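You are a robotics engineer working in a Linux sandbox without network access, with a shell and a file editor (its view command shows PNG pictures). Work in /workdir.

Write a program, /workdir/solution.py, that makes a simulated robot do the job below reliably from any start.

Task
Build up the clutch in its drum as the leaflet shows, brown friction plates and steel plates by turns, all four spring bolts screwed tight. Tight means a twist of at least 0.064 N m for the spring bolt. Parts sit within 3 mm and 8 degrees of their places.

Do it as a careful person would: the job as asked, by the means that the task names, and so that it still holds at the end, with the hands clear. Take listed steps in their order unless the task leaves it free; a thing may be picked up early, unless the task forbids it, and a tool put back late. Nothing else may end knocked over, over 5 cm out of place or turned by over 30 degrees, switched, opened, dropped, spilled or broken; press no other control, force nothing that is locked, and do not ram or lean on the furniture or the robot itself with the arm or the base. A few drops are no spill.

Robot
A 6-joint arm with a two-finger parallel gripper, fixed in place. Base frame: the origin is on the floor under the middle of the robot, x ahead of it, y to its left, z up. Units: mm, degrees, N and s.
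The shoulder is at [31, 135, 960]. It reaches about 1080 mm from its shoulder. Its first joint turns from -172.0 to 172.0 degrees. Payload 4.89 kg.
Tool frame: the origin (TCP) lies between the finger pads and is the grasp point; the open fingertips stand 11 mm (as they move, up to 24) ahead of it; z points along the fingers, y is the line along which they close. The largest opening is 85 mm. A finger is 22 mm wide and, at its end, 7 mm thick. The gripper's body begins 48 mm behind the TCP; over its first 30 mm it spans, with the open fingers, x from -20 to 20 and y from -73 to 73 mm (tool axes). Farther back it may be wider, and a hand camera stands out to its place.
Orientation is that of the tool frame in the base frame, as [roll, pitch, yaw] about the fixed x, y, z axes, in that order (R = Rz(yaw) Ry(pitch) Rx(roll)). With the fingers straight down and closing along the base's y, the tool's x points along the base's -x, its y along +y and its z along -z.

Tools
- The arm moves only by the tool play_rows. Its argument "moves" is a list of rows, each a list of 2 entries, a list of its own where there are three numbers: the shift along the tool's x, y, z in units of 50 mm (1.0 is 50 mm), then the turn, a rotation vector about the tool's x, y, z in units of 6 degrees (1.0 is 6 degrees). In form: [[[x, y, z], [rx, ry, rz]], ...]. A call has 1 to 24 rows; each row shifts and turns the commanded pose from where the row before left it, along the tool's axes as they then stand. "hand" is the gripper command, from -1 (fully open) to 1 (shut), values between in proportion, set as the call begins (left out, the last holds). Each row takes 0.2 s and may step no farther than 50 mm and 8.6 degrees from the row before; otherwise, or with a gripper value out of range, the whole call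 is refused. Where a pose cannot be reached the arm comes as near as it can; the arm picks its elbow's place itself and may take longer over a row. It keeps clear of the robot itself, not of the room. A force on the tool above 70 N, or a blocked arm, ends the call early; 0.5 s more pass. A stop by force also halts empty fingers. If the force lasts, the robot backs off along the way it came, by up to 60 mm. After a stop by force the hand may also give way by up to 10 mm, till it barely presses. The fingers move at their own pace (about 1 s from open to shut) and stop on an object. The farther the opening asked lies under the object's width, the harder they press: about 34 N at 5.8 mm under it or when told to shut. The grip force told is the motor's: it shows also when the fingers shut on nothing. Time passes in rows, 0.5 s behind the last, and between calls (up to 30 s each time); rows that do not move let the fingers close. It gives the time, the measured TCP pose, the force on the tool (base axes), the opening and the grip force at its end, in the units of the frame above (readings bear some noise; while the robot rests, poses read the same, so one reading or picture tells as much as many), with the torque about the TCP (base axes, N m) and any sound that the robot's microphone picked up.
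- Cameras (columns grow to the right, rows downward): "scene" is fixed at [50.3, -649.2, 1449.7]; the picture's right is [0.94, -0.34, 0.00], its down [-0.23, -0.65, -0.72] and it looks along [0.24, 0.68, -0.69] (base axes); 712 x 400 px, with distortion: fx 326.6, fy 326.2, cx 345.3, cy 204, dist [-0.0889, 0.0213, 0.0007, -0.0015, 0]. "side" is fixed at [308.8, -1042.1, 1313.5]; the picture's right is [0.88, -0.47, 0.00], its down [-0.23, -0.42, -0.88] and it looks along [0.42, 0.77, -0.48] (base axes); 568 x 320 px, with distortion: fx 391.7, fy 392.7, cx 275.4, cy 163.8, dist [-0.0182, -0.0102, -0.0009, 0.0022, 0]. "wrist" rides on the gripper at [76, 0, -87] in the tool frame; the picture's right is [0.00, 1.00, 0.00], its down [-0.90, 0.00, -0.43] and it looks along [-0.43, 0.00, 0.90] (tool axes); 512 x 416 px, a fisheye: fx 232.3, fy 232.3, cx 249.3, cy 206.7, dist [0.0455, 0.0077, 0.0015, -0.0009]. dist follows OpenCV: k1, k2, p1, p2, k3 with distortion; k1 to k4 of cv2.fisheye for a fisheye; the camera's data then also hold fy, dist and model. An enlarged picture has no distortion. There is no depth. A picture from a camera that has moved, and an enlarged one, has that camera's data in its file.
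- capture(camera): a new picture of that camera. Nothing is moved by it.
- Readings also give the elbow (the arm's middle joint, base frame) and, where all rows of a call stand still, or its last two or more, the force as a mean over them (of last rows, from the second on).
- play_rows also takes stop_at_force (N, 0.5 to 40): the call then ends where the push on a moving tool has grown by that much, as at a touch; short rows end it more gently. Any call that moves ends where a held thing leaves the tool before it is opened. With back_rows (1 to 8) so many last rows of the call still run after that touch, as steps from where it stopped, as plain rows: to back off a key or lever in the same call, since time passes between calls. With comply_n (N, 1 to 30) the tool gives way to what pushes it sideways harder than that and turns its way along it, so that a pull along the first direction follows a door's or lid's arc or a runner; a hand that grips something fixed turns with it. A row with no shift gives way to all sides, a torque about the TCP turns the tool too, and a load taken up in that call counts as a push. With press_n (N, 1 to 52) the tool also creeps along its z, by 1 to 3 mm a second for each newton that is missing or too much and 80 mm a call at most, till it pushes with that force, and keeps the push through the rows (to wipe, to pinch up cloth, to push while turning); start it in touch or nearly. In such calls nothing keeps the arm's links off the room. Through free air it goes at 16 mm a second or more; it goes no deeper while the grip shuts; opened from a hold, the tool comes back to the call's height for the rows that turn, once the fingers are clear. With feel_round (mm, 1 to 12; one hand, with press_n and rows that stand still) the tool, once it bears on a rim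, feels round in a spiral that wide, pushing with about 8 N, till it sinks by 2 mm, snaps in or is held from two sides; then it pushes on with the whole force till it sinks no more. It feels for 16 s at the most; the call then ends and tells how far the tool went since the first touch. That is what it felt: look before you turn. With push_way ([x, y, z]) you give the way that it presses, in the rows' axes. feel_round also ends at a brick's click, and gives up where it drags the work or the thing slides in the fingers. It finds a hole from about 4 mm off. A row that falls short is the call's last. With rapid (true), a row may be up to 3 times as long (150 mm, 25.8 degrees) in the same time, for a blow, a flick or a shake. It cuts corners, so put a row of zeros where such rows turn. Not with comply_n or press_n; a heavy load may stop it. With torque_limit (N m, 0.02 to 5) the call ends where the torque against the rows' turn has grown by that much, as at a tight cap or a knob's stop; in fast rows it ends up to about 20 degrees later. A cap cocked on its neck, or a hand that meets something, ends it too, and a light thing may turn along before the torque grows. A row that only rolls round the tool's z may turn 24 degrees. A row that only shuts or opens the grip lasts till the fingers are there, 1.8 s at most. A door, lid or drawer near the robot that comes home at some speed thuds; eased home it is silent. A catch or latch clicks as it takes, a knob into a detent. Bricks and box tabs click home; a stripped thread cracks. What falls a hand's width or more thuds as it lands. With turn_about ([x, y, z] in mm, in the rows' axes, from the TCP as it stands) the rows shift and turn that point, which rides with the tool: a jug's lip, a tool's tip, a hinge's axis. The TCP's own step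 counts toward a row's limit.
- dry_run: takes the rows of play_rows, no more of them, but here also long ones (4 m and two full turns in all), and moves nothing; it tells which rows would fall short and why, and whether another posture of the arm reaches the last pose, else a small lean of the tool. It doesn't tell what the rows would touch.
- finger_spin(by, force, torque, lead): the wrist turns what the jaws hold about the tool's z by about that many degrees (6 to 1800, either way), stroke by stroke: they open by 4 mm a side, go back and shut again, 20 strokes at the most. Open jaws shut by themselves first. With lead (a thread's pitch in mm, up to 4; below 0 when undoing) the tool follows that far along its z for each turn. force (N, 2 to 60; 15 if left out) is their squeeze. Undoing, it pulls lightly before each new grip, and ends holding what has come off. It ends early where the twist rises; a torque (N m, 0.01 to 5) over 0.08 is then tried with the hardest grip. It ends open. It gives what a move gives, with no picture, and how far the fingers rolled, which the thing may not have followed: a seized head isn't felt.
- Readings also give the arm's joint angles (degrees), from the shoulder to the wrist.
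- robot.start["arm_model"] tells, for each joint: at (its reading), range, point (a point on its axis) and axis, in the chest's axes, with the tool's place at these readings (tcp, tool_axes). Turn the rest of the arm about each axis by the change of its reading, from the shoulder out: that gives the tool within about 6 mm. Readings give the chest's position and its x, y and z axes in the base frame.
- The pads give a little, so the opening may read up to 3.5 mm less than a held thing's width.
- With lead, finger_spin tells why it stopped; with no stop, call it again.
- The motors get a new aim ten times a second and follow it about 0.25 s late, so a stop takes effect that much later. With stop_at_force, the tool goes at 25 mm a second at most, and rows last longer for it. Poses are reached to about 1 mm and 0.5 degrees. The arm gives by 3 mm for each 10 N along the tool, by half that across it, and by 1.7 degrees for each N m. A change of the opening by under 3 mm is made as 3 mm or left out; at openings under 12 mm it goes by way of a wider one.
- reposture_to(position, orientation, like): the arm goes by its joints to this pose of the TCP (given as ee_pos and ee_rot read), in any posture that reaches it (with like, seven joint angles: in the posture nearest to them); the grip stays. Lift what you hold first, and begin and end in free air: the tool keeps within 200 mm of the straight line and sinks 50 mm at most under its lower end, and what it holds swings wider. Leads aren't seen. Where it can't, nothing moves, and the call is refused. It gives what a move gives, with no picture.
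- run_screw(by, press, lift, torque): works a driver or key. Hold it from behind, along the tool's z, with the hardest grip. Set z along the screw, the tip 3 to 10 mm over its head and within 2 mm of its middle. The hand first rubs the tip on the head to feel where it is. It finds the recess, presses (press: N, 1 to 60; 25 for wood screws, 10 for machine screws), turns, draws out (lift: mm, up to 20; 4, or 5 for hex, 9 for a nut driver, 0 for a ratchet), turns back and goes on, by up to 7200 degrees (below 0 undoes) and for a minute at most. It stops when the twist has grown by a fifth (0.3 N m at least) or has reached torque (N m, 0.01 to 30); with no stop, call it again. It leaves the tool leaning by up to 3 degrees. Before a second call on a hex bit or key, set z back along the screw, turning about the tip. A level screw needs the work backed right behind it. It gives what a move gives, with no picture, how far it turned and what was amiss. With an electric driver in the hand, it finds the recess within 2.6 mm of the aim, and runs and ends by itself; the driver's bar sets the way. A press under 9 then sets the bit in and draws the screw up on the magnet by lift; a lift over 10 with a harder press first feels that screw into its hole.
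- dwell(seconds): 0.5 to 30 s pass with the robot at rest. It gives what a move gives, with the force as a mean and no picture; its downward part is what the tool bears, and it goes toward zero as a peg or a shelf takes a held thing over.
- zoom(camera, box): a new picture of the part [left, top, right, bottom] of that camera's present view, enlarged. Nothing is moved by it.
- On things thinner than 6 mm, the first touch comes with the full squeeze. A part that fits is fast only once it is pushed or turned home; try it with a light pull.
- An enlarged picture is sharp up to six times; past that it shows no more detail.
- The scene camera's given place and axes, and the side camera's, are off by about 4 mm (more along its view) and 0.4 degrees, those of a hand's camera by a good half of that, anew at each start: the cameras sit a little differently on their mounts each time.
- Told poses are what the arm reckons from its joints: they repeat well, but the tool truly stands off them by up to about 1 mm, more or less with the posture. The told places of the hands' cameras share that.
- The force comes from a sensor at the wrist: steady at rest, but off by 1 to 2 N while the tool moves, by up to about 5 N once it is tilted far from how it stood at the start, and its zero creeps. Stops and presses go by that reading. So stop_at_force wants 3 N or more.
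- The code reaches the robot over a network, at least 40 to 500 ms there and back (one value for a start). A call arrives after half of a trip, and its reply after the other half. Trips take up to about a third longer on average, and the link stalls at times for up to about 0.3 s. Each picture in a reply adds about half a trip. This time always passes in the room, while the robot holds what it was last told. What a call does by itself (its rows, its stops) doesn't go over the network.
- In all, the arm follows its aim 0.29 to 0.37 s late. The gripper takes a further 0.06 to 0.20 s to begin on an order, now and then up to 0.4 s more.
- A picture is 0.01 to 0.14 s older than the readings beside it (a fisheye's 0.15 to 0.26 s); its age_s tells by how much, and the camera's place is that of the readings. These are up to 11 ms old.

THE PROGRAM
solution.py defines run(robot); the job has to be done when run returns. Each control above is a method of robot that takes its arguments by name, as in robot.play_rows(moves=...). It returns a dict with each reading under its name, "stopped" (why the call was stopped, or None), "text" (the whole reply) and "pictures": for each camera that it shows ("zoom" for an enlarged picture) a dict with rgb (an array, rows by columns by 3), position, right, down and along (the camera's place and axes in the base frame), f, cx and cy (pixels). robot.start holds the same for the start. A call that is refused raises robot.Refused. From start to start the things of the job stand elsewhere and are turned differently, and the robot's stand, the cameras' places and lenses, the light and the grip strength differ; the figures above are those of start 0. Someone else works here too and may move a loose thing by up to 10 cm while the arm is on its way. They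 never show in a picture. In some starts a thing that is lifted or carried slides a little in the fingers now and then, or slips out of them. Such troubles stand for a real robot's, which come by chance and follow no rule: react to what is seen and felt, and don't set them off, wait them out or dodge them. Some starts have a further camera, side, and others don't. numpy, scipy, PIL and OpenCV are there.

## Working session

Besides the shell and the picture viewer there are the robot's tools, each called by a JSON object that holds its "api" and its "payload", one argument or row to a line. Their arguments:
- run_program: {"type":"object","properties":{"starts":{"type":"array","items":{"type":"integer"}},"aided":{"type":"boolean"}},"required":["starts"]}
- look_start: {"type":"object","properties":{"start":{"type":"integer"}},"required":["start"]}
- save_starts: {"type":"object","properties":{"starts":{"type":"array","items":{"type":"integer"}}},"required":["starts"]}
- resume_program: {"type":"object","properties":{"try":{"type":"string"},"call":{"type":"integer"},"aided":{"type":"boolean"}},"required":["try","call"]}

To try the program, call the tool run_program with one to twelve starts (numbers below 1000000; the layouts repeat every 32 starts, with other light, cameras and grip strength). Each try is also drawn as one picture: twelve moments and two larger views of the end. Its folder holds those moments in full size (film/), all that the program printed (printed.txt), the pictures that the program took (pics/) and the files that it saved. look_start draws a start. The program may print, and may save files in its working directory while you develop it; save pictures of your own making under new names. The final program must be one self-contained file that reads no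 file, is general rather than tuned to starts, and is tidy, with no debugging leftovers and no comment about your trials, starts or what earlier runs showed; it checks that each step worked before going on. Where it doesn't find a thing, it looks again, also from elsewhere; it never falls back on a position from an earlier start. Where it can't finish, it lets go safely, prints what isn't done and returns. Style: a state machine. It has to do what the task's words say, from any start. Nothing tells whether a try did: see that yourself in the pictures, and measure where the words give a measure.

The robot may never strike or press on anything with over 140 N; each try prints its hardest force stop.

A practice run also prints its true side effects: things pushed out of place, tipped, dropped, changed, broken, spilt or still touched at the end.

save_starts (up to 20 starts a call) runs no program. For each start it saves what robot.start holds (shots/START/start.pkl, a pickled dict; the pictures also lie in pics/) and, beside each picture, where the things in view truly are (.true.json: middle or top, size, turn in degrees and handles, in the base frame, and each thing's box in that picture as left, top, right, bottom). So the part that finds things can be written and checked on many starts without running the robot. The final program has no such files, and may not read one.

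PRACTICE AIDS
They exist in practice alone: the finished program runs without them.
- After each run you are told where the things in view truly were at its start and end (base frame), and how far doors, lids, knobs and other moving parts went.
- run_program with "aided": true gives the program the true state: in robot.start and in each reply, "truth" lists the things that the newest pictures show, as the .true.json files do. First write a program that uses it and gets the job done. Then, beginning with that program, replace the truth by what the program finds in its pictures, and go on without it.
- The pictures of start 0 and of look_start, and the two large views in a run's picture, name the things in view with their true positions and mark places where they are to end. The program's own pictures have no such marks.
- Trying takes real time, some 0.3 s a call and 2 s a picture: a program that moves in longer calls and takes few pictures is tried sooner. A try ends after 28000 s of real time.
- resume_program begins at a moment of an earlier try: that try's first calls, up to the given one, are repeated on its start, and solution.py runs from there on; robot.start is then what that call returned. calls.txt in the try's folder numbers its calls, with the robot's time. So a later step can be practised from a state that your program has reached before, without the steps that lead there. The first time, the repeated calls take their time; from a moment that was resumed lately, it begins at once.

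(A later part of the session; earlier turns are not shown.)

```bash
cd /workdir; cat dev/t_dev.py dev/t_quick.py dev/t_res.py dev/resume.py dev/replay.py dev/lg.sh dev/odd.py dev/sub.py dev/chk.py; ls runs
```

```text
# ======== development trailer ========
import os, pickle, time, sys, io, base64, traceback

def _fmt(x):
    if isinstance(x, Thing): return f'<{x.shape.name.split()[0]} {_fmt(x.middle)} y{x.pose.yaw:.0f} t{x.pose.tilt:.1f}>'
    if isinstance(x, Pose): return f'P{_fmt(x.p)}{_fmt(turn_vector(x.R))}'
    if isinstance(x, np.ndarray): return '[' + ' '.join(f'{v:.1f}' for v in x.ravel()) + ']'
    if isinstance(x, (float, np.floating)): return f'{x:.2f}'
    if isinstance(x, (list, tuple)): return '(' + ', '.join(_fmt(v) for v in x) + ')'
    if isinstance(x, Shape): return x.name.split()[0]
    x = str(x)
    return 'PUSH' if 'as much as was asked' in x else 'TWIST' if 'twist at the wrist rose' in x else x

_LOG = {'f': None, 'r': None, 'e': None, 'depth': 0}

def log(*items):
    r = _LOG['r']
    print(f'#{r.n} t{r.t:.0f}' if r else '', *[_fmt(i) for i in items], file=_LOG['f'], flush=True)

class Recorder:
    def __init__(s, robot):
        s.robot, s.start, s.Refused, s.n, s.t = robot, robot.start, robot.Refused, 0, 0
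        s.f = open('record.pkl', 'wb'); pickle.dump(s.pack(robot.start), s.f)
    @staticmethod
    def pack(r):
        r = dict(r)
        if r.get('pictures'):
            r['pictures'] = {k: {**v, 'rgb': cv2.imencode('.png', v['rgb'])[1]} for k, v in r['pictures'].items()}
        return r
    def __getattr__(s, name):
        def call(**kw):
            s.n += 1
            try: r = getattr(s.robot, name)(**kw)
            except s.Refused as e:
                pickle.dump((name, kw, str(e)), s.f); s.f.flush(); raise
            s.t = r.get('time_s', s.t)
            pickle.dump((name, kw, s.pack(r)), s.f); s.f.flush()
            if r.get('stopped') and not {'stop_at_force', 'torque', 'feel_round'} & set(kw): log('STOPPED', r['stopped'][:110])
            if 'sound' in r and r['sound']: log('SOUND', r['sound'])
            return r
        return call

_G = globals()

def freeze(x):
    names = {id(v): k for k, v in _G.items() if isinstance(v, Shape) or (isinstance(v, type) and v.__module__ == _G['__name__'])}
    class P(pickle.Pickler):
        def persistent_id(s, o):
            if o is _LOG['r'] and o is not None: return 'robot'
            if isinstance(o, View): return ('view', o.n, o.opening, o.centre.tolist())
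            if isinstance(o, Shape) and o.name == 'hand': return 'CAMERA_HOUSING'
            return names.get(id(o))
    f = io.BytesIO(); P(f).dump(x); return f.getvalue()

def thaw(b, robot=None, view=None):
    class U(pickle.Unpickler):
        def persistent_load(s, k): return robot if k == 'robot' else (view and view(*k[1:])) if isinstance(k, tuple) else _G[k]
    return U(io.BytesIO(b)).load()

def _event(kind, name, x):
    if _LOG['e']:
        pickle.dump((kind, name, _LOG['r'].n, freeze(x)), _LOG['e']); _LOG['e'].flush()

_look = Camera.look
def _looked(self, *a):
    v = _look(self, *a); v.n = self.arm.robot.n; v.opening = self.arm.opening; return v
Camera.look = _looked

def _traced(f):
    def g(*a, **k):
        _LOG['depth'] += 1
        try: out = f(*a, **k)
        finally: _LOG['depth'] -= 1
        if not _LOG['depth']: _event(f.__name__, sys._getframe(1).f_code.co_name, (a, k, out))
        return out
    return g
fit, identify = _traced(fit), _traced(identify)

def _state(f):
    def g(self):
        _event('state', f.__name__, self)
        return f(self)
    g.__name__ = f.__name__
    return g
for _n in ('find_drum survey choose locate search grasp dropped put_aside carry align insert verify screw finish take_out settle inspect tighten').split():
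    if hasattr(Job, _n): setattr(Job, _n, _state(getattr(Job, _n)))

_run = run
_RESUME = None

def run(robot):
    _LOG['f'] = open('log.txt', 'w'); _LOG['r'] = Recorder(robot); _LOG['e'] = open('events.pkl', 'wb')
    try:
        if _RESUME:
            job = thaw(base64.b64decode(_RESUME[1]), _LOG['r'])
            job.work(getattr(job, _RESUME[0]))
        else:
            _run(_LOG['r'])
    except Exception:
        log(traceback.format_exc()); print(traceback.format_exc()[-400:])
    log('cpu', time.process_time())

_ga = Recorder.__getattr__
def _short(s, name):
    call = _ga(s, name)
    if name != 'finger_spin': return call
    def spin(**kw):
        r = dict(call(**{**kw, 'by': 150})); r['stopped'] = 'the twist at the wrist rose'; return r
    return spin
Recorder.__getattr__ = _short

_RESUME = ('grasp', b'gASVRh0AAAAAAACMA0pvYpRRKYGUfZQojAVyb2JvdJRoA1GMA2FybZSMA0FybZRRKYGUfZQoaANoA1GMB3JlYWRpbmeUfZQojAdzdG9wcGVklE6MBHRleHSUWLgBAAB0aW1lX3M6IDE0MC4yCmVlX3BvczogWzgxOS41LCAtMjYyLjUsIDg3NS4yXQplZV9yb3Q6IFsxNzkuOSwgMS4yLCAxMzAuM10KZnRfZm9yY2U6IFswLjQsIDAuMSwgLTAuMl0KbWVhbiBmb3JjZTogWzAuMzQsIC0wLjAyLCAtMC4zNF0KZnRfdG9ycXVlOiBbLTAuMDIsIDAuMDUsIDAuMF0Kb3BlbmluZzogNjAuMQpncmFzcF9mb3JjZTogMC4xCmpvaW50IGFuZ2xlczogWy0yOC42LCA0OC4zLCAwLjAsIDYwLjgsIDExMC4xLCA5MC4zLCAyMS4xXQplbGJvdzogWzM0Mi4xLCAtMTQ1LjIsIDEyNDMuMF0Kam9pbnRzIGFsbG93IGEgdHVybiBhYm91dCB0aGUgdG9vbCdzIHogb2Y6IFsxNTAuMCwgLTE5MC4wXQpjaGVzdCBwb3NpdGlvbjogWzAuMCwgLTAuMSwgOTYwLjBdCmNoZXN0IGF4ZXM6IFtbMS4wLCAwLjAsIDAuMF0sIFswLjAsIDEuMCwgMC4wXSwgWzAuMCwgMC4wLCAxLjBdXZSMBnRpbWVfc5RHQGGGZmZmZmaMBmVlX3Bvc5RdlChHQImcAAAAAABHwHBoAAAAAABHQItZmZmZmZpljAZlZV9yb3SUXZQoR0BmfMzMzMzNRz/zMzMzMzMzR0BgSZmZmZmaZYwIZnRfZm9yY2WUXZQoRz/ZmZmZmZmaRz+5mZmZmZmaR7/JmZmZmZmaZYwKbWVhbiBmb3JjZZRdlChHP9XCj1wo9cNHv5R64UeuFHtHv9XCj1wo9cNljAlmdF90b3JxdWWUXZQoR7+UeuFHrhR7Rz+pmZmZmZmaRwAAAAAAAAAAZYwHb3BlbmluZ5RHQE4MzMzMzM2MC2dyYXNwX2ZvcmNllEc/uZmZmZmZmowMam9pbnQgYW5nbGVzlF2UKEfAPJmZmZmZmkdASCZmZmZmZkcAAAAAAAAAAEdATmZmZmZmZkdAW4ZmZmZmZkdAVpMzMzMzM0dANRmZmZmZmmWMBWVsYm93lF2UKEdAdWGZmZmZmkfAYiZmZmZmZkdAk2wAAAAAAGWMKWpvaW50cyBhbGxvdyBhIHR1cm4gYWJvdXQgdGhlIHRvb2wncyB6IG9mlF2UKEdAYsAAAAAAAEfAZ8AAAAAAAGWMDmNoZXN0IHBvc2l0aW9ulF2UKEcAAAAAAAAAAEe/uZmZmZmZmkdAjgAAAAAAAGWMCmNoZXN0IGF4ZXOUXZQoXZQoRz/wAAAAAAAARwAAAAAAAAAARwAAAAAAAAAAZV2UKEcAAAAAAAAAAEc/8AAAAAAAAEcAAAAAAAAAAGVdlChHAAAAAAAAAABHAAAAAAAAAABHP/AAAAAAAABlZYwIcGljdHVyZXOUfZR1jANhaW2UjARQb3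NllFEpgZR9lCiMAXCUjBZudW1weS5fY29yZS5tdWx0aWFycmF5lIwMX3JlY29uc3RydWN0lJOUjAVudW1weZSMB25kYXJyYXmUk5RLAIWUQwFilIeUUpQoSwFLA4WUaDGMBWR0eXBllJOUjAJmOJSJiIeUUpQoSwOMATyUTk5OSv////9K/////0sAdJRiiUMYAAAAAACciUAAAAAAAGhwwJqZmZmZWYtAlHSUYowBUpRoMGgzSwCFlGg1h5RSlChLAUsDSwOGlGg9iUNIn+bA/lax5L+1AuFlk2foP+W4ZIaId44/E4WXoWhm6D/Z4AzguLLkP/BX4FghZo6/txL+Ae5xlb/slo8O1ZZcPwvF0N0w/u+/lHSUYnVijAVhc2tlZJRHQE4AAAAAAACMCHNob3VsZGVylGgwaDNLAIWUaDWHlFKUKEsBSwOFlGg9iUMYAAAAAAAATkCamZmZmZm5vwAAAAAAAI5AlHSUYowLc2lkZV9vZmZzZXSUaC6MBnNjYWxhcpSTlGg9Qwgd/pqsUcRgQJSGlFKUjAdzdHJldGNolGhTaD1DCAY9iaN5iIlAlIaUUpSMCndyaXN0X2xpbmuUaFNoPUMIqWqCqPsAWUCUhpRSlIwLdG9vbF9sZW5ndGiUaFNoPUMIMDMzMzNDbkCUhpRSlHVijAZjYW1lcmGUjAZDYW1lcmGUUSmBlH2UKGgEaAaMBGxlbnOUfZQojAFmlEdAbQmZmZmZmowCY3iUR0BvKZmZmZmajAJjeZRHQGnWZmZmZmaMBGRpc3SUaDBoM0sAhZRoNYeUUpQoSwFLBIWUaD2JQyCyne+nxkunP9IA3gIJin8/+n5qvHSTWD+Sy39Iv31Nv5R0lGJ1jARzaXpllGgwaDNLAIWUaDWHlFKUKEsBSwKFlGg6jAJpOJSJiIeUUpQoSwNoPk5OTkr/////Sv////9LAHSUYolDEAACAAAAAAAAoAEAAAAAAACUdJRijAVtb3VudJRoKlEpgZR9lChoLWgwaDNLAIWUaDWHlFKUKEsBSwOFlGg9iUMYaGZmZmbGUkAAZmZmZmb2P6CZmZmZmVXAlHSUYmhCaDBoM0sAhZRoNYeUUpQoSwFLA0sDhpRoPYlDSIpczVfWLE8/7ycA6xPk7L+oEdP5qoTbv2EF/tL+/+8/+3QkPUNZUT+iR7KXYX3mvi3ZD0vreD4/9PgE7KmE27+zBRb4FOTsP5R0lGJ1YowFZXJyb3KUaCpRKYGUfZQoaC1oMGgzSwCFlGg1h5RSlChLAUsDhZRoPYlDGIL0M6N9cdq/40uuhNbY478AcpRDkLLZv5R0lGJoQmgwaDNLAIWUaDWHlFKUKEsBSwNLA4aUaD2JQ0j/05q16//vPwMBcjj8dlo/yCNyXGHCcD9SlRtLUzNav/9YoATt/+8/XQrepkMmcL8cCiL9BMlwvzdRJQFdH3A/4BIPJd7/7z+UdJRidWKMBGdyZXmUaDBoM0sAhZRoNYeUUpQoSwFLA4WUaDqMAmY0lImIh5RSlChLA2g+Tk5OSv////9K/////0sAdJRiiUMMaNmGP2rafT93VXQ/lHSUYnVijAViZW5jaJSMBUJlbmNolFEpgZR9lCiMBGRydW2UjAVUaGluZ5RRKYGUfZQojAVzaGFwZZSMBERSVU2UUYwEcG9zZZRoKlEpgZR9lChoLWgwaDNLAIWUaDWHlFKUKEsBSwOFlGg9iUMYFS5RF1qiiUCKO11NZ31wwNL6XDRRIIdAlHSUYmhCaDBoM0sAhZRoNYeUUpQoSwFLA0sDhpRoPYlDSKWTDubc/+8/8uJl6M2yd78AAAAAAAAAAPPiZejNsnc/pZMO5tz/7z8AAAAAAAAAAAAAAAAAAAAAAAAAAAAAAAAAAAAAAADwP5R0lGJ1YnVijAVmaXhlZJRdlChorWisUSmBlH2UKGivjARCQVNFlFFosWiydWJorFEpgZR9lChor4wEUkFDS5RRaLFoKlEpgZR9lChoLWgwaDNLAIWUaDWHlFKUKEsBSwOFlGg9iUMYrErW5Hp8h0DCGwP27bJTQEmfQqliKIdAlHSUYmhCaDBoM0sAhZRoNYeUUpQoSwFLA0sDhpRoPYlDSHNLfZD63O8/oJzYKcGkt7/gU3h69HxWvyuobBOapLc/qqQ0Dfrc7z/4EOSc/Wtbv//9Ykmx7Fg/wBWTSks6WT+Uj1MW+//vP5R0lGJ1YnViaKxRKYGUfZQoaK9ox1FosWgqUSmBlH2UKGgtaDBoM0sAhZRoNYeUUpQoSwFLA4WUaD2JQxgF77twWAiIQB6theIB24HAKRMR+NAlh0CUdJRiaEJoMGgzSwCFlGg1h5RSlChLAUsDSwOGlGg9iUNIr2OlmaLy778LUNm62Tqtv8LJVsCCgV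A/uyhCf746rT9SnhIQo/LvvyCE4k+/w0q/IbtVJTM+UT9KXe07HNZIvyz0dzz+/+8/lHSUYnVidWJorFEpgZR9lChor4wDS0lUlFFosWgqUSmBlH2UKGgtaDBoM0sAhZRoNYeUUpQoSwFLA4WUaD2JQxgIyv4RP3qEQAxa0Y5jnXTAHNm97Cogh0CUdJRiaEJoMGgzSwCFlGg1h5RSlChLAUsDSwOGlGg9iUNI5HrwmpX/7z99ZBcdfLN0vzqgx/0/2IG/eWy9qa4rdT+xcKS4Lf/vP5bB5PQcAIs/Hsjws9u0gT/+eTW7XxeLv4uOfh76/u8/lHSUYnVidWJljAVsb29zZZRdlChorFEpgZR9lChor4wDSFVClFFosWgqUSmBlH2UKGgtaDBoM0sAhZRoNYeUUpQoSwFLA4WUaD2JQxiZf1OerjuEQIOxE6JCKWXAJgdRjUkdh0CUdJRiaEJoMGgzSwCFlGg1h5RSlChLAUsDSwOGlGg9iUNInZNZ5qi27z+0wMh9w/3Av+3c92L6Qo0/59L/Y/cAwT+x5hzMPbfvP5Y1cggfEXm/2qmKGYdWi7+0ycGu806AP9Ov8aYC/+8/lHSUYnVidWJorFEpgZR9lChor4wIUFJFU1NVUkWUUWixaCpRKYGUfZQoaC1oMGgzSwCFlGg1h5RSlChLAUsDhZRoPYlDGB1rI75nPodAMw543cw5gMBXXiaIHJiHQJR0lGJoQmgwaDNLAIWUaDWHlFKUKEsBSwNLA4aUaD2JQ0jww/pQUbDRP0oGOm1Oj+6/iUBiRNORuz8VQBWPTr7uP+bM0B9gwdE/AEK21NZ+dr/kt31IOzmZv96Qfzwm4Lo/wr0CXjvQ7z+UdJRidWJ1YmisUSmBlH2UKGivjAhGUklDVElPTpRRaLFoKlEpgZR9lChoLWgwaDNLAIWUaDWHlFKUKEsBSwOFlGg9iUMY+8fuoX/JhECu3JVa90xiQKnh1Q0HtodAlHSUYmhCaDBoM0sAhZRoNYeUUpQoSwFLA0sDhpRoPYlDSJ3jpWFu3u8/UPm+rM0mt78hP8c5c4gyv7U3XgA7Jrc/2B7RhO3d7z+GmlMlU8+Gv0Lrr3PaHVU/ek4+VP2phj9GO/PWff/vP5R0lGJ1YnViaKxRKYGUfZQoaK9qHQEAAFFosWgqUSmBlH2UKGgtaDBoM0sAhZRoNYeUUpQoSwFLA4WUaD2JQxhKCX/n2L6JQNODd+zCH2RAsRKmtAm4h0CUdJRiaEJoMGgzSwCFlGg1h5RSlChLAUsDSwOGlGg9iUNIrprmMPDv7D/34JfnaFLbv9u4+Z1si22/XFhIsRlS2z8TAgHx9O/sP1EgFSyDfnS/JJjyR4gbdj8MxryqAnRoPxyzLBzY/+8/lHSUYnVidWJorFEpgZR9lChor2odAQAAUWixaCpRKYGUfZQoaC1oMGgzSwCFlGg1h5RSlChLAUsDhZRoPYlDGAIcFHFJOIVA750l7riZA8AIbZHaRLOHQJR0lGJoQmgwaDNLAIWUaDWHlFKUKEsBSwNLA4aUaD2JQ0jpPkOMRt7uPxtIqHC73tC/mEPs3IYoSj+xJwWght7QP2K1cFgU3u4/m2kvrLHyfT/28HUArhhmv/L2Bp7pBny/JO+XRsf/7z+UdJRidWJ1YmisUSmBlH2UKGivah0BAABRaLFoKlEpgZR9lChoLWgwaDNLAIWUaDWHlFKUKEsBSwOFlGg9iUMYVMG3Va4tikDZrMA8XE8oQCjkhd97tYdAlHSUYmhCaDBoM0sAhZRoNYeUUpQoSwFLA0sDhpRoPYlDSHi+9xBL3e8/0dD5nzWKt78Ng+7Fx+YzP7QkscA8irc/6OnI4Ebd7z9jZAtkxF1gv+J2Y/BpHB+/iDMhnJOGYD9XCNO3+//vP5R0lGJ1YnViaKxRKYGUfZQoaK+MBVNURUVMlFFosWgqUSmBlH2UKGgtaDBoM0sAhZRoNYeUUpQoSwFLA4WUaD2JQxjYmZpu42eFQIOqUen/CYTAUlkVt/yih0CUdJRiaEJoMGgzSwCFlGg1h5RSlChLAUsDSwOGlGg9iUNIxpeFmRn87z+BG4ngZEefv55McCLWy3G/hFAyJOJEnz8EDwOwKPzvPzypWEvFdmK/RkfIS+QRcj8aXEzSSF5hP2bh/uDm/+8/lHSUYnVidWJorFEpgZR9lChor2peAQAAUWixaCpRKYGUfZQoaC1oMGgzSwCFlGg1h5RSlChLAUsDhZRoPYlDGHUOgrgJaYpApvhadNhShMB9Jv32g6GHQJR0lGJoQmgwaDNLAIWUaDWHlFKUKEsBSwNLA4aUaD2JQ0jj8eiOV3nuPxEn5Sgrh9O/En7Gx+bSMT+RglNNJ4fTP0gFktVUee4/fA/KTrnjXD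9xH7k95B1KvxB/qcX5Jlq/rbGJqfz/7z+UdJRidWJ1YmisUSmBlH2UKGival4BAABRaLFoKlEpgZR9lChoLWgwaDNLAIWUaDWHlFKUKEsBSwOFlGg9iUMYcAO4UGmwikDZOJk+W0d/wAHiZxTipIdAlHSUYmhCaDBoM0sAhZRoNYeUUpQoSwFLA0sDhpRoPYlDSEGzMx6c8e8/sNTak7T+rb/0tDsqZhiCPw2gGWG1D64/PkUv6+rw7z/kjxT3wimPv+H9KY6APIC/D4qbxN0VkD+urGJUu/7vP5R0lGJ1YnViaKxRKYGUfZQoaK+MBlNQUklOR5RRaLFoKlEpgZR9lChoLWgwaDNLAIWUaDWHlFKUKEsBSwOFlGg9iUMYY99KhfBxhkDdRnKU8wJywC1sWTfGYYdAlHSUYmhCaDBoM0sAhZRoNYeUUpQoSwFLA0sDhpRoPYlDSLBbqRSP4O8/2rsWV+9Xtj8SlZsuTQ97P64AObj0V7a/R0i65rzg7z+uGiVVUX8vvxY1ErTbCnu/n+kfyJsZNr+NvKss0v/vP5R0lGJ1YnViaKxRKYGUfZQoaK9qjwEAAFFosWgqUSmBlH2UKGgtaDBoM0sAhZRoNYeUUpQoSwFLA4WUaD2JQxgLINZc2eOFQBtr7Zx8mXTAwJnL/Mxhh0CUdJRiaEJoMGgzSwCFlGg1h5RSlChLAUsDSwOGlGg9iUNIHblie2eA7z+5fNx5NG/Gv3IPCaEIM4y/S1c7U4tvxj+0iLJTLYHvP3SFtJOCMD6/2Fhoj5rtiz/ww2x2XQ5gv2+gmvc4/+8/lHSUYnVidWJorFEpgZR9lChor2qPAQAAUWixaCpRKYGUfZQoaC1oMGgzSwCFlGg1h5RSlChLAUsDhZRoPYlDGI4Ilf0VfYRAr55tq1Fwd8DYc6zMhGKHQJR0lGJoQmgwaDNLAIWUaDWHlFKUKEsBSwNLA4aUaD2JQ0jds6oz/J7vPw/Zjnu9csO/i0Zg/Hjzlb+XsgkW7XLDP7HfKfDfoO8/ItmX0huAVr+Xv2sn6+iVP/wqN4qyIV+/EFIIHhz+7z+UdJRidWJ1YmisUSmBlH2UKGivao8BAABRaLFoKlEpgZR9lChoLWgwaDNLAIWUaDWHlFKUKEsBSwOFlGg9iUMYhXMZQ++2h0D6VEvsQG13wPnNksyYWIdAlHSUYmhCaDBoM0sAhZRoNYeUUpQoSwFLA0sDhpRoPYlDSIM8TKzFbM4/P6z2O7LT7r+wb0VGSdi/v/XU0t6HJsg/vUvzCg9wtL/PtIs0PVLvPz6eDeCofe6/KJF/JVFk0L/bzMEiE9bEP5R0lGJ1YnViaKxRKYGUfZQoaK+MBEJPTFSUUWixaCpRKYGUfZQoaC1oMGgzSwCFlGg1h5RSlChLAUsDhZRoPYlDGMAhMEOrfoRA6amJcAOkdMAwQm20HoGHQJR0lGJoQmgwaDNLAIWUaDWHlFKUKEsBSwNLA4aUaD2JQ0iJNtLsHVzrPyjonUlJg+C/vp8yNPebqr+f59AYu5PgP2Te8/BVWOs/cwREQ0JBoz+g/d0g2ZqZP0P7pi5RP66/wSpLViDv7z+UdJRidWJ1YmisUSmBlH2UKGivatABAABRaLFoKlEpgZR9lChoLWgwaDNLAIWUaDWHlFKUKEsBSwOFlGg9iUMY9X0FjVIQg0BcimlP8qd0wB3XpLQTf4dAlHSUYmhCaDBoM0sAhZRoNYeUUpQoSwFLA0sDhpRoPYlDSJVNj00vVOs/BsFHP0el4L+cNu6+9rJ+v4w9OdQWpOA/hO9f8oNN6z8K7cxiGXakP0Z5LBc+eo2/e9Pie1Z4o78urrG3OfnvP5R0lGJ1YnViaKxRKYGUfZQoaK9q0AEAAFFosWgqUSmBlH2UKGgtaDBoM0sAhZRoNYeUUpQoSwFLA4WUaD2JQxgvOLvVbi2DQB2LXW4ZE3zA3gjMCYgch0CUdJRiaEJoMGgzSwCFlGg1h5RSlChLAUsDSwOGlGg9iUNIh4JmQDaA6T/Gx4ge+1Pjvw/aRun6coe/p9AJbQBP4z+J9I7M237pPxq+NMGhMqG/EsYkkckdnj/4SBqJ11WUP1TNVBDX+u8/lHSUYnVidWJorFEpgZR9lChor2rQAQAAUWixaCpRKYGUfZQoaC1oMGgzSwCFlGg1h5RSlChLAUsDhZRoPYlDGO5kWTG/yINA7N3NgJ/zbMAIlM1wIJCHQJR0lGJoQmgwaDNLAIWUaDWHlFKUKEsBSwNLA4aUaD2JQ0j3Tdu8V3fYv2xl/ThoPLw/YseHF6hb7T/uPi/ZMnWXP42MDjczzO8/SKoQZ4IjvL+bJEnkco/tv29euGu/gZW/Z5bcnyJ52L+UdJRidWJ1YmisUSmBlH2UKGivjAZXQV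NIRVKUUWixaCpRKYGUfZQoaC1oMGgzSwCFlGg1h5RSlChLAUsDhZRoPYlDGGqhBUwMnolAgUWUUzZvcMASPkpXAGmIQJR0lGJoQmgwaDNLAIWUaDWHlFKUKEsBSwNLA4aUaD2JQ0h0f9e5nf/vP1wXqBDb6PK+PZJEJI7Tgz8oIvsUZ1YuP2VoD0gC/u8/RM5PUgeTlr90Rl75HNKDv0ufeF1Yk5Y/N/RBCqD97z+UdJRidWJ1YmWMBmZpdHRlZJRdlIwIa2VlcF9vdXSUaKxRKYGUfZQoaK+MCEtFRVBfT1VUlFFosWgqUSmBlH2UKGgtaDBoM0sAhZRoNYeUUpQoSwFLA4WUaD2JQxi2UATzVFKOQNcPt4iEb3DA0vpcNFEgh0CUdJRiaEJoMGgzSwCFlGg1h5RSlChLAUsDSwOGlGg9iUNIpZMO5tz/7z/y4mXozbJ3vwAAAAAAAAAA8+Jl6M2ydz+lkw7m3P/vPwAAAAAAAAAAAAAAAAAAAAAAAAAAAAAAAAAAAAAAAPA/lHSUYnVidWJ1YowEcGFydJRqDwIAAIwFYXNpZGWUiYwEZ3JpcJSMBEdyaXCUUSmBlH2UKIwEY29zdJRLGYwHY2xvc2luZ5RNSgGMBXdpZHRolEsmjARob2xklEsejAVmbHVzaJSIjAZpbnNpZGWUiYwFZW50cnmUSyqMB3JlbGVhc2WUSyyMBHRvb2yUaCpRKYGUfZQoaC1oMGgzSwCFlGg1h5RSlChLAUsDhZRoPYlDGAAAAAAAAAAAAAAAAAAAAAAEBbSX0PA2QJR0lGJoQmgwaDNLAIWUaDWHlFKUKEsBSwNLA4aUaD2JQ0ioTFjoerbrvwQAAAAAAOA/AAAAAAAAAAAEAAAAAADgP6hMWOh6tus/AAAAAAAAAAAAAAAAAAAAAAAAAAAAAAAAAAAAAAAA8L+UdJRidWJ1YowHaW5faGFuZJROjARzZWF0lGgqUSmBlH2UKGgtaDBoM0sAhZRoNYeUUpQoSwFLA4WUaD2JQxgVLlEXWqKJQIo7XU1nfXDAZeqv1LmFiECUdJRiaEJoMGgzSwCFlGg1h5RSlChLAUsDSwOGlGg9iUNIvMk638St3z9CoDJQD87rvwAAAAAAAAAAQqAyUA/O6z+8yTrfxK3fPwAAAAAAAAAAAAAAAAAAAAAAAAAAAAAAAAAAAAAAAPA/lHSUYnVijAhiYXJlX3RvcJRdlIwFdHJpZXOUSwN1Yi4=')
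_FIRST = 68
"""resume.py run call [state]: writes dev/t_res.py, which restores the job at the last state begun by that call"""
import sys,pickle,base64
f=open(f'/workdir/runs/{sys.argv[1]}/events.pkl','rb'); ev=[]
while True:
    try: ev.append(pickle.load(f))
    except EOFError: break
e=[e for e in ev if e[0]=='state' and e[2]<=int(sys.argv[2]) and (len(sys.argv)<4 or e[1]==sys.argv[3])][-1]
open('/workdir/dev/t_res.py','w').write(f'\n_RESUME = ({e[1]!r}, {base64.b64encode(e[3])!r})\n_FIRST = {e[2]}\n')
print('state',e[1],'call',e[2],len(e[3]))
"""replays a recorded try offline against the present sources; stops at the record's end or at a differing call"""
import sys,pickle,subprocess,glob,numpy as np,cv2,types,json
sys.path.insert(0,'/workdir/dev')
src=''.join(open(f).read() for f in sorted(glob.glob('/workdir/src/[a-z]_*.py')))+open('/workdir/dev/t_dev.py').read()
import os
path=f'/tmp/replay_lib_{os.getpid()}.py'; open(path,'w').write(src)
L=types.ModuleType('L'); L.__file__=path; sys.modules['L']=L; exec(compile(src,path,'exec'),L.__dict__)
from tile import tile
class End(BaseException): pass
def unpack(r):
    if isinstance(r,dict) and r.get('pictures'):
        r=dict(r); r['pictures']={k:{**v,'rgb':cv2.imdecode(v['rgb'],1)} for k,v in r['pictures'].items()}
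    return r
def records(run):
    f=open(f'/workdir/runs/{run}/record.pkl','rb'); out=[]
    while True:
        try: out.append(pickle.load(f))
        except (EOFError,pickle.UnpicklingError): return out
class Replay:
    class Refused(Exception): pass
    def __init__(s,run,until=1e9):
        s.rec=records(run); s.start=unpack(s.rec[0]); s.n=0; s.t=0; s.until=until
    def __getattr__(s,name):
        def call(**kw):
            if s.n+1>=len(s.rec) or s.n>=s.until: raise End('end of record')
            n,k,r=s.rec[s.n+1]
            if n!=name: raise End(f'call {s.n+1}: {name} instead of {n}')
            s.n+=1
            if isinstance(r,str): raise s.Refused(r)
            s.t=r.get('time_s',s.t)
            return unpack(r)
        return call
VIEWS=[]
_look=L.Camera.look
def look(self,*a):
    v=_look(self,*a); VIEWS.append(v); del VIEWS[:-40]; return v
L.Camera.look=look
JOBS=[]
_init=L.Job.__init__
def init(self,r): JOBS.append(self); _init(self,r)
L.Job.__init__=init
def replay(run,until=1e9,quiet=False,events=False):
    L._LOG['e']=open(f'/workdir/runs/{run}/events.pkl','wb') if events else None
    r=Replay(run,until); L._LOG['r']=r; L._LOG['f']=open('/dev/null','w') if quiet else sys.stdout; VIEWS.clear()
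    try: L._run(r)
    except End as e:
        if not quiet: print('stopped:',e)
    L._LOG['f']=sys.stdout
    return JOBS[-1]
def draw(view,things,scale=2,others=None,blue=False,dot=1):
    im=view.image if not blue else np.dstack([view.blue]*3)*0.6+view.image*0.4
    im=cv2.resize(im.clip(0,255).astype(np.uint8),None,fx=scale,fy=scale,interpolation=cv2.INTER_CUBIC)
    for t in things:
        shape,pose=t
        e=L.visible_edges(shape,pose,view,[o for o in (things if others is None else others) if o is not t and tuple(o)[0] is not L.RACK])
        if not len(e): continue
        e=L.placed(e,pose)
        px,n,f=view.match(shape,e,3.0)
        p=view.pixels(e[:,:3]); ok=f&(abs(((px-p)*n).sum(1))<max(1,(0.5 if shape is L.SPRING else 0.25)/view.grain(pose.p)))
        for q,k in zip(p,ok):
            cv2.circle(im,tuple(((q+0.5)*scale*16-8).astype(int).tolist()),int(12*scale*dot),(0,255,0) if k else (255,0,0),-1,cv2.LINE_AA,4)
    return im
def truth_of(n):
    T={}
    for f in glob.glob(f'/workdir/shots/{n%32}/pics/*.true.json'):
        for x in json.load(open(f))['things']: T[(x['name'],tuple(x['centre']))]=x
    return list(T.values())
def crop(v,things,p,r,size=300,others=(),blue=False,scale=3):
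    p=np.array(p,float); im=draw(v,things,scale,others,blue,max(0.6,2.2*2*r/v.grain(p)/size))
    c=(v.pixels(p)+0.5)*scale-0.5; s=r/v.grain(p)*scale; h=size/2
    return cv2.warpAffine(im,np.array([[h/s,0,h-c[0]*h/s],[0,h/s,h-c[1]*h/s]]),(size,size),flags=cv2.INTER_AREA)
class Run:
    """the events of a try: .ev is a list of (kind, name, call, frozen)"""
    def __init__(s,run):
        s.name=run; s.rec=records(run); s.ev=[]; f=open(f'/workdir/runs/{run}/events.pkl','rb')
        while True:
            try: s.ev.append(pickle.load(f))
            except (EOFError,pickle.UnpicklingError): break
        s.camera=L.thaw([e for e in s.ev if e[0]=='state'][-1][3]).camera
    def view(s,n,opening=None,centre=(0,0,0)):
        r=unpack(s.rec[n][2])
        v=L.View(r['pictures']['zoom'],s.camera,r['opening'] if opening is None else opening,centre); v.n=n; v.opening=opening; return v
    def thaw(s,e,views=True): return L.thaw(e[3],None,s.view if views else None)
    def job(s,call,name=None):
        e=[e for e in s.ev if e[0]=='state' and e[2]<=call and name in (None,e[1])][-1]
        return s.thaw(e)
    def fits(s,shape=None,where=None,calls=None):
        for e in s.ev:
            if e[0]!='state' and (where is None or e[1] in where) and (calls is None or e[2] in calls) and (shape is None or s.thaw(e,False)[0][0] is shape):
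                a,k,out=s.thaw(e); yield types.SimpleNamespace(kind=e[0],where=e[1],n=e[2],shape=a[0],guess=a[1],views=a[2],args=a,kw=k,pose=out[0],share=out[1],others=k.get('others',a[-1] if isinstance(a[-1],(list,tuple)) and len(a)>5 else ()))
if __name__=='__main__':
    replay(sys.argv[1],int(sys.argv[2]) if len(sys.argv)>2 else 1e9)
#!/bin/bash
# lg.sh run [from call] [to call] [grep -v pattern]
awk -v a=${2:-0} -v b=${3:-99999} '{n=substr($1,2)+0; if (substr($1,1,1)!="#" || (n>=a && n<=b)) print}' /workdir/runs/$1/log.txt | grep -v "${4:-identify}" | sed 's/ t[0-9]* / /' | cut -c1-170
"""prints the unusual lines of the logs"""
import sys,re,glob,numpy as np
def vecs(l): return [np.array(v.split(),float) for v in re.findall(r'\[([-\d. ]+)\]',l)]
for f in sorted(sum([glob.glob(f'/workdir/runs/{a}*/log.txt') for a in sys.argv[1:]],[])):
    out=[]; cur=''
    for l in open(f):
        w=l.split()
        if len(w)<3 or w[0][0]!='#':
            if 'Error' in l or 'GiveUp:' in l: out.append(l.strip()[:150])
            continue
        k=w[2]; v=vecs(l); odd=False
        if k=='choose': cur=w[3][1:]; odd=w[-2]=='True' or float(w[-1])>25
        elif k=='locate': odd=np.linalg.norm(v[1])>3.5 or float(w[-1])<0.6
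        elif k=='down': odd=w[3]=='True' or np.linalg.norm(v[0])>1.6
        elif k=='carry': odd=float(w[3])>20
        elif k=='held': odd=np.linalg.norm(v[0])>(2.6 if w[3] in('steel','friction') else 1.5) or np.linalg.norm(v[1][:2])>2.5 or float(w[-1])<0.5
        elif k=='place': odd=np.linalg.norm(v[0])>1.0 or float(w[-1])<0.45
        elif k=='insert': odd=(w[3]=='True' and float(w[4])>1) or np.linalg.norm(v[0])>2
        elif k=='verify': odd=np.linalg.norm(v[0][:2])>1.6 or abs(v[0][2])>(2.6 if w[3]=='bolt' else 0.9) or float(w[-1])<0.55
        elif k=='screwed': odd=np.linalg.norm(v[0])>1.0 and '-q' not in sys.argv or float(w[-1])<0.6
        elif k=='survey': odd=w[3]!='{}'
        elif k=='on': odd=w[4]=='True' or np.linalg.norm(v[0])>1.5
        elif k=='spin': odd=w[3] not in('None','TWIST')
        elif k=='cpu': out.append(f'END {w[0]} {w[1]} cpu {w[3]}')
        else: odd=k not in('identify','drum','calibrated','touch','grasp','gripped','hub','again')
        if odd: out.append(' '.join([w[0]]+([cur] if k in('down','carry','place','insert') else [])+w[2:])[:125])
    print('==',f.split('/')[-2]); n=int(next((a[2:] for a in sys.argv if a.startswith('-n')),22))
    print('\n'.join(out if len(out)<=n else out[:n-2]+['...']+out[-2:]))
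def sub(p,*pairs):
    p='/workdir/src/'+p; s=open(p).read()
    for a,b in zip(pairs[::2],pairs[1::2]):
        assert s.count(a)==1,(p,a,s.count(a))
        s=s.replace(a,b)
    open(p,'w').write(s)
def between(p,a,b,new):
    p='/workdir/src/'+p; s=open(p).read()
    assert s.count(a)==1,(a,s.count(a))
    i=s.index(a); j=s.index(b,i) if b else len(s)
    open(p,'w').write(s[:i]+new+s[j:])
"""survey check against the truth"""
import sys; sys.path.insert(0,'/workdir/dev')
from replay import *
import time
for run in sys.argv[1:]:
    n=int(run.split('start')[1]); t0=time.time(); calls=[]
    _log=L.log
    L.log=lambda *a: calls.append(a) if a[0]=='identify' else None
    j=replay(run,quiet=True); b=j.bench; L.log=_log
    T=truth_of(n); out=[]
    for th in b.loose:
        key=th.shape.name.split()[0]
        c=[t for t in T if key in t['name'] and not(key=='spring' and 'bolt' in t['name'])]
        t=min(c,key=lambda t:np.linalg.norm(th.middle-t['centre'])); d=th.middle-t['centre']
        sh=[a[3] for a in calls if a[2] is th]; sh=sh[0] if sh else 0
        tl=th.pose.tilt if key!='spring' else min(th.pose.tilt,180-th.pose.tilt)
        if np.linalg.norm(d)>12: out.append(f'{key}?{th.middle.round().astype(int).tolist()}t{tl:.0f}s{sh:.2f}'.replace(' ',''))
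        elif np.linalg.norm(d)>2.2 or abs(tl-t['tilt'])>6 or sh<L.FOUND[th.shape]+0.12: out.append(f"{key}{d.round(1).tolist()}t{tl:.0f}/{t['tilt']}s{sh:.2f}".replace(' ',''))
    rej={}
    for a in calls:
        if a[2] not in b.loose+b.fixed: rej[a[2].shape.name[:4]]=round(max(rej.get(a[2].shape.name[:4],0),a[3]),2)
    miss={s.name:b.missing(s) for s in set(L.ORDER)|{L.KIT,L.RACK} if b.missing(s)}
    kit=[(round(L.wrap(k.pose.yaw-b.drum.pose.yaw)),round([a[3] for a in calls if a[2] is k][0],2)) for k in b.known(L.KIT)+b.known(L.RACK)]
    print(run,f'{time.time()-t0:.0f}s n{len(calls)} miss',miss,'boards',kit,'rej',rej,'\n    ',' '.join(out))
002_start0
003_start0
004_start0
005_start0
006_start0
007_start0
008_start0
009_start0
010_start1
010_start2
010_start3
010_start4
010_start5
010_start9
011_start0
011_start4
012_start0
012_start1
012_start12
012_start15
012_start2
012_start3
013_start1
013_start15
013_start2
013_start3
014_start0
014_start1
014_start12
014_start15
014_start2
014_start4
014_start5
014_start9
015_start12
```

View /workdir/start0/pics/000_scene.png

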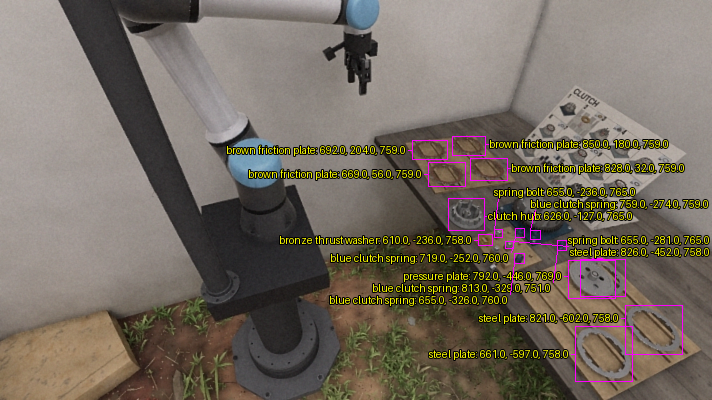

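```bash
cd /workdir; ls runs/014_start1 runs/014_start1/film | head -40; dev/lg.sh 014_start1 0 260 | head -150
```

```text
runs/014_start1:
calls.txt
events.pkl
film
film.png
log.txt
pics
printed.txt
record.pkl
solution.py

runs/014_start1/film:
00_0s.png
01_41s.png
02_86s.png
03_131s.png
04_188s.png
05_264s.png
06_328s.png
07_454s.png
08_626s.png
09_782s.png
10_916s.png
11_1030s.png
#3 drum -12 P[820.9 -214.5 740.9][-0.1 0.1 -0.0] 0.82
#11 calibrated <drum [820.5 -214.6 783.5] y-0 t0.0> P[-2.0 -0.5 -1.3][-0.1 0.2 0.2] 0.89
#14 touch -2.65 <drum [820.5 -214.6 780.9] y-0 t0.0> P[-2.0 -1.6 1.1][-0.1 0.2 0.2] [1.1 1.0 0.9]
#42 survey {}
#42 choose <washer [610.5 -235.3 758.0] y0 t1.9> False 0.91
#45 locate <washer [611.2 -236.4 756.4] y0 t0.2> [0.7 -1.1 -1.6] 0.77
#45 grasp lean 0.15 entry 43 cost 2.00 
#49 down False -0.14 [-0.4 -0.2 -0.1]
#50 gripped 37.70 24.40
#51 carry 0.05 [820.5 -214.6 783.6]
#53 held washer [0.5 0.9 -1.0] [-0.1 -3.0 -0.0] 0.69
#53 place [0.1 0.0 0.1] 0.79
#55 insert False 0.58 [0.1 0.0 0.6] [-0.1 -0.2 0.3]
#62 verify washer [-0.3 0.2 -0.1] 2.92 0.00 0.86
#62 choose <hub [602.7 -143.6 764.9] y89 t0.2> False 0.20
#65 locate <hub [602.9 -143.6 765.4] y89 t0.1> [0.2 -0.0 0.5] 0.95
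#65 grasp lean 0.09 entry 72.60 cost 0.00 
#69 down False 0.05 [0.3 -0.0 0.0]
#70 gripped 63.50 24.30
#71 carry 0.22 [820.5 -214.6 782.3]
#73 held hub [-0.4 0.9 0.1] [-0.1 -0.0 -0.1] 0.89
#73 place [0.0 0.1 0.0] 0.73
#75 insert False 0.10 [0.2 -0.4 0.1] [0.2 -0.3 0.8]
#82 verify hub [-0.3 0.3 0.2] 0.08 -0.26 0.87
#82 choose <friction [861.1 72.4 759.2] y11 t0.5> False 3.18
#85 locate <friction [860.6 72.7 759.5] y11 t0.3> [-0.4 0.3 0.4] 0.71
#85 grasp lean 0.32 entry 68.30 cost 2.00 
#89 down False 0.06 [0.0 -0.5 0.1]
#90 gripped 77.70 0.10
#91 carry 0.17 [820.5 -214.6 809.0]
#93 held friction [-0.3 0.9 -0.8] [-0.1 -0.2 -0.4] 0.61
#93 place [0.0 0.1 0.1] 0.72
#95 insert False 0.22 [-0.3 0.0 0.2] [-0.1 0.1 -0.1]
#102 verify friction [0.1 0.1 0.3] 0.40 -0.04 0.60
#102 hub 89.66 0.89
#102 choose <steel [822.4 -455.4 758.4] y24 t0.5> False 3.16
#105 locate <steel [822.6 -455.2 757.8] y24 t0.2> [0.2 0.2 -0.6] 1.00
#105 grasp lean 0.24 entry 61.80 cost 2.00 
#109 down False -0.19 [0.1 0.7 -0.2]
#110 gripped 71.60 0.10
#111 carry 0.28 [820.5 -214.6 809.5]
#113 held steel [0.4 0.7 -1.7] [-0.0 -0.1 -0.1] 0.92
#113 place [0.0 -0.2 0.1] 0.75
#115 insert False 0.39 [-0.3 -0.5 0.4] [0.2 0.2 -0.3]
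#122 verify steel [0.1 0.4 -0.6] 0.16 -0.09 0.87
#122 hub 89.68 0.85
#122 choose <friction [831.9 219.7 759.4] y1 t0.8> False 3.81
#125 locate <friction [831.5 219.6 759.8] y1 t0.3> [-0.4 -0.1 0.5] 0.69
#125 grasp lean 0.33 entry 68.30 cost 2.00 
#129 down False 0.08 [-0.0 0.1 0.1]
#130 gripped 78.00 0.00
#131 carry 0.06 [820.5 -214.6 808.9]
#133 held friction [0.0 0.8 -0.8] [0.1 -0.2 0.3] 0.58
#133 place [-0.0 0.1 -0.1] 0.71
#135 insert False 0.64 [0.3 0.3 0.6] [0.3 -0.2 0.0]
#142 verify friction [-0.0 -0.1 0.0] 0.51 -0.17 0.58
#142 hub 89.63 0.85
#142 choose <steel [713.9 -646.0 758.3] y22 t0.4> False 6.79
#145 locate <steel [714.1 -646.0 758.2] y22 t0.2> [0.2 0.1 -0.1] 1.00
#145 grasp lean 2.16 entry 61.80 cost 2.40 
#149 down False 0.28 [0.2 -0.6 0.3]
#150 gripped 71.90 0.00
#151 carry 0.30 [820.5 -214.6 809.0]
#153 held steel [0.6 0.9 -1.6] [0.3 0.2 -0.0] 0.84
#153 place [0.0 -0.2 -0.0] 0.75
#155 insert False -0.76 [0.1 -0.5 -0.8] [0.2 -0.2 -0.5]
#162 verify steel [-0.3 0.2 -0.2] 0.10 0.32 0.87
#162 hub 89.54 0.88
#162 choose <friction [704.0 41.4 758.9] y21 t0.7> False 6.95
#165 locate <friction [703.9 41.2 759.5] y21 t0.2> [-0.1 -0.3 0.6] 0.72
#165 grasp lean 0.22 entry 68.30 cost 2.00 
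#169 down False 0.38 [-0.2 0.6 0.4]
#170 gripped 78.00 0.10
#171 carry 0.06 [820.5 -214.6 808.8]
#173 held friction [0.1 0.8 -0.7] [-0.2 -0.2 0.3] 0.59
#173 place [-0.3 0.2 -0.1] 0.74
#175 insert False -0.62 [0.0 -0.1 -0.6] [0.1 -0.4 0.1]
#182 verify friction [-0.3 -0.5 0.2] 0.33 0.07 0.62
#182 hub 89.48 0.78
#182 choose <steel [866.6 -598.6 758.6] y8 t0.4> False 19.71
#185 locate <steel [866.5 -598.6 758.3] y8 t0.1> [-0.1 0.1 -0.3] 0.98
#185 grasp lean 31.95 entry 61.80 cost 8.40 
#189 down False 0.31 [-0.5 -0.5 0.0]
#190 gripped 72.50 0.10
#191 carry 5.43 [820.5 -214.6 808.8]
#193 held steel [0.2 0.8 -1.7] [-0.1 0.2 -0.1] 0.73
#193 place [-0.2 -0.2 -0.0] 0.68
#195 insert False 0.04 [-0.2 -0.3 0.0] [-0.3 -0.3 -0.3]
#202 verify steel [-0.5 0.5 -0.4] 0.08 0.09 0.88
#202 hub 89.50 0.85
#202 choose <friction [674.9 188.6 758.9] y11 t0.8> False 8.12
#205 locate <friction [674.6 188.4 759.3] y11 t0.2> [-0.3 -0.1 0.5] 0.73
#205 grasp lean 0.23 entry 68.30 cost 2.00 
#209 down False -0.04 [-0.3 0.1 -0.0]
#210 gripped 78.00 0.10
#211 carry 0.17 [820.5 -214.6 809.1]
#213 held friction [0.2 1.1 -1.7] [-0.8 0.6 0.1] 0.58
#213 place [0.1 -0.3 -0.0] 0.76
#215 insert False 0.14 [0.5 -0.1 0.1] [0.2 -0.3 0.2]
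#222 verify friction [0.1 -0.0 -0.0] 0.32 0.23 0.66
#222 hub 89.48 0.87
#222 choose <pressure [687.0 -501.4 768.3] y6 t0.1> False 0.39
#225 locate <pressure [687.1 -501.5 768.1] y6 t0.1> [0.1 -0.0 -0.1] 1.00
#225 grasp lean 0.09 entry 29.80 cost 0.00 
#229 down False -0.02 [0.4 1.0 -0.0]
#230 gripped 20.90 24.70
#231 carry 18.43 [820.5 -214.6 806.3]
#233 held pressure [-1.2 0.9 0.0] [-0.2 0.0 -0.1] 0.95
#233 place [-0.0 -0.2 0.1] 0.81
#235 insert False -0.04 [1.0 -0.8 -0.0] [-0.1 -0.2 1.7]
#242 verify pressure [0.5 0.5 0.1] 0.10 -0.07 0.90
#242 hub 89.46 0.86
#242 choose <spring [655.5 -325.6 760.5] y-8 t1.3> False 0.03
#247 locate <spring [655.4 -325.6 760.2] y-9 t0.4> [-0.1 0.0 -0.3] 1.00
#247 grasp lean 0.40 entry 28 cost 0.00 
#251 down False 0.24 [0.0 0.4 0.2]
#252 gripped 18.80 18.10
#253 carry 0.06 [802.3 -196.1 810.8]
#255 held spring [-0.8 0.9 -0.1] [-0.1 -1.3 0.0] 0.73
#255 place [-0.3 0.2 0.0] 0.90
#257 insert False 0.03 [0.4 0.3 0.0] [0.2 -0.7 0.9]
```

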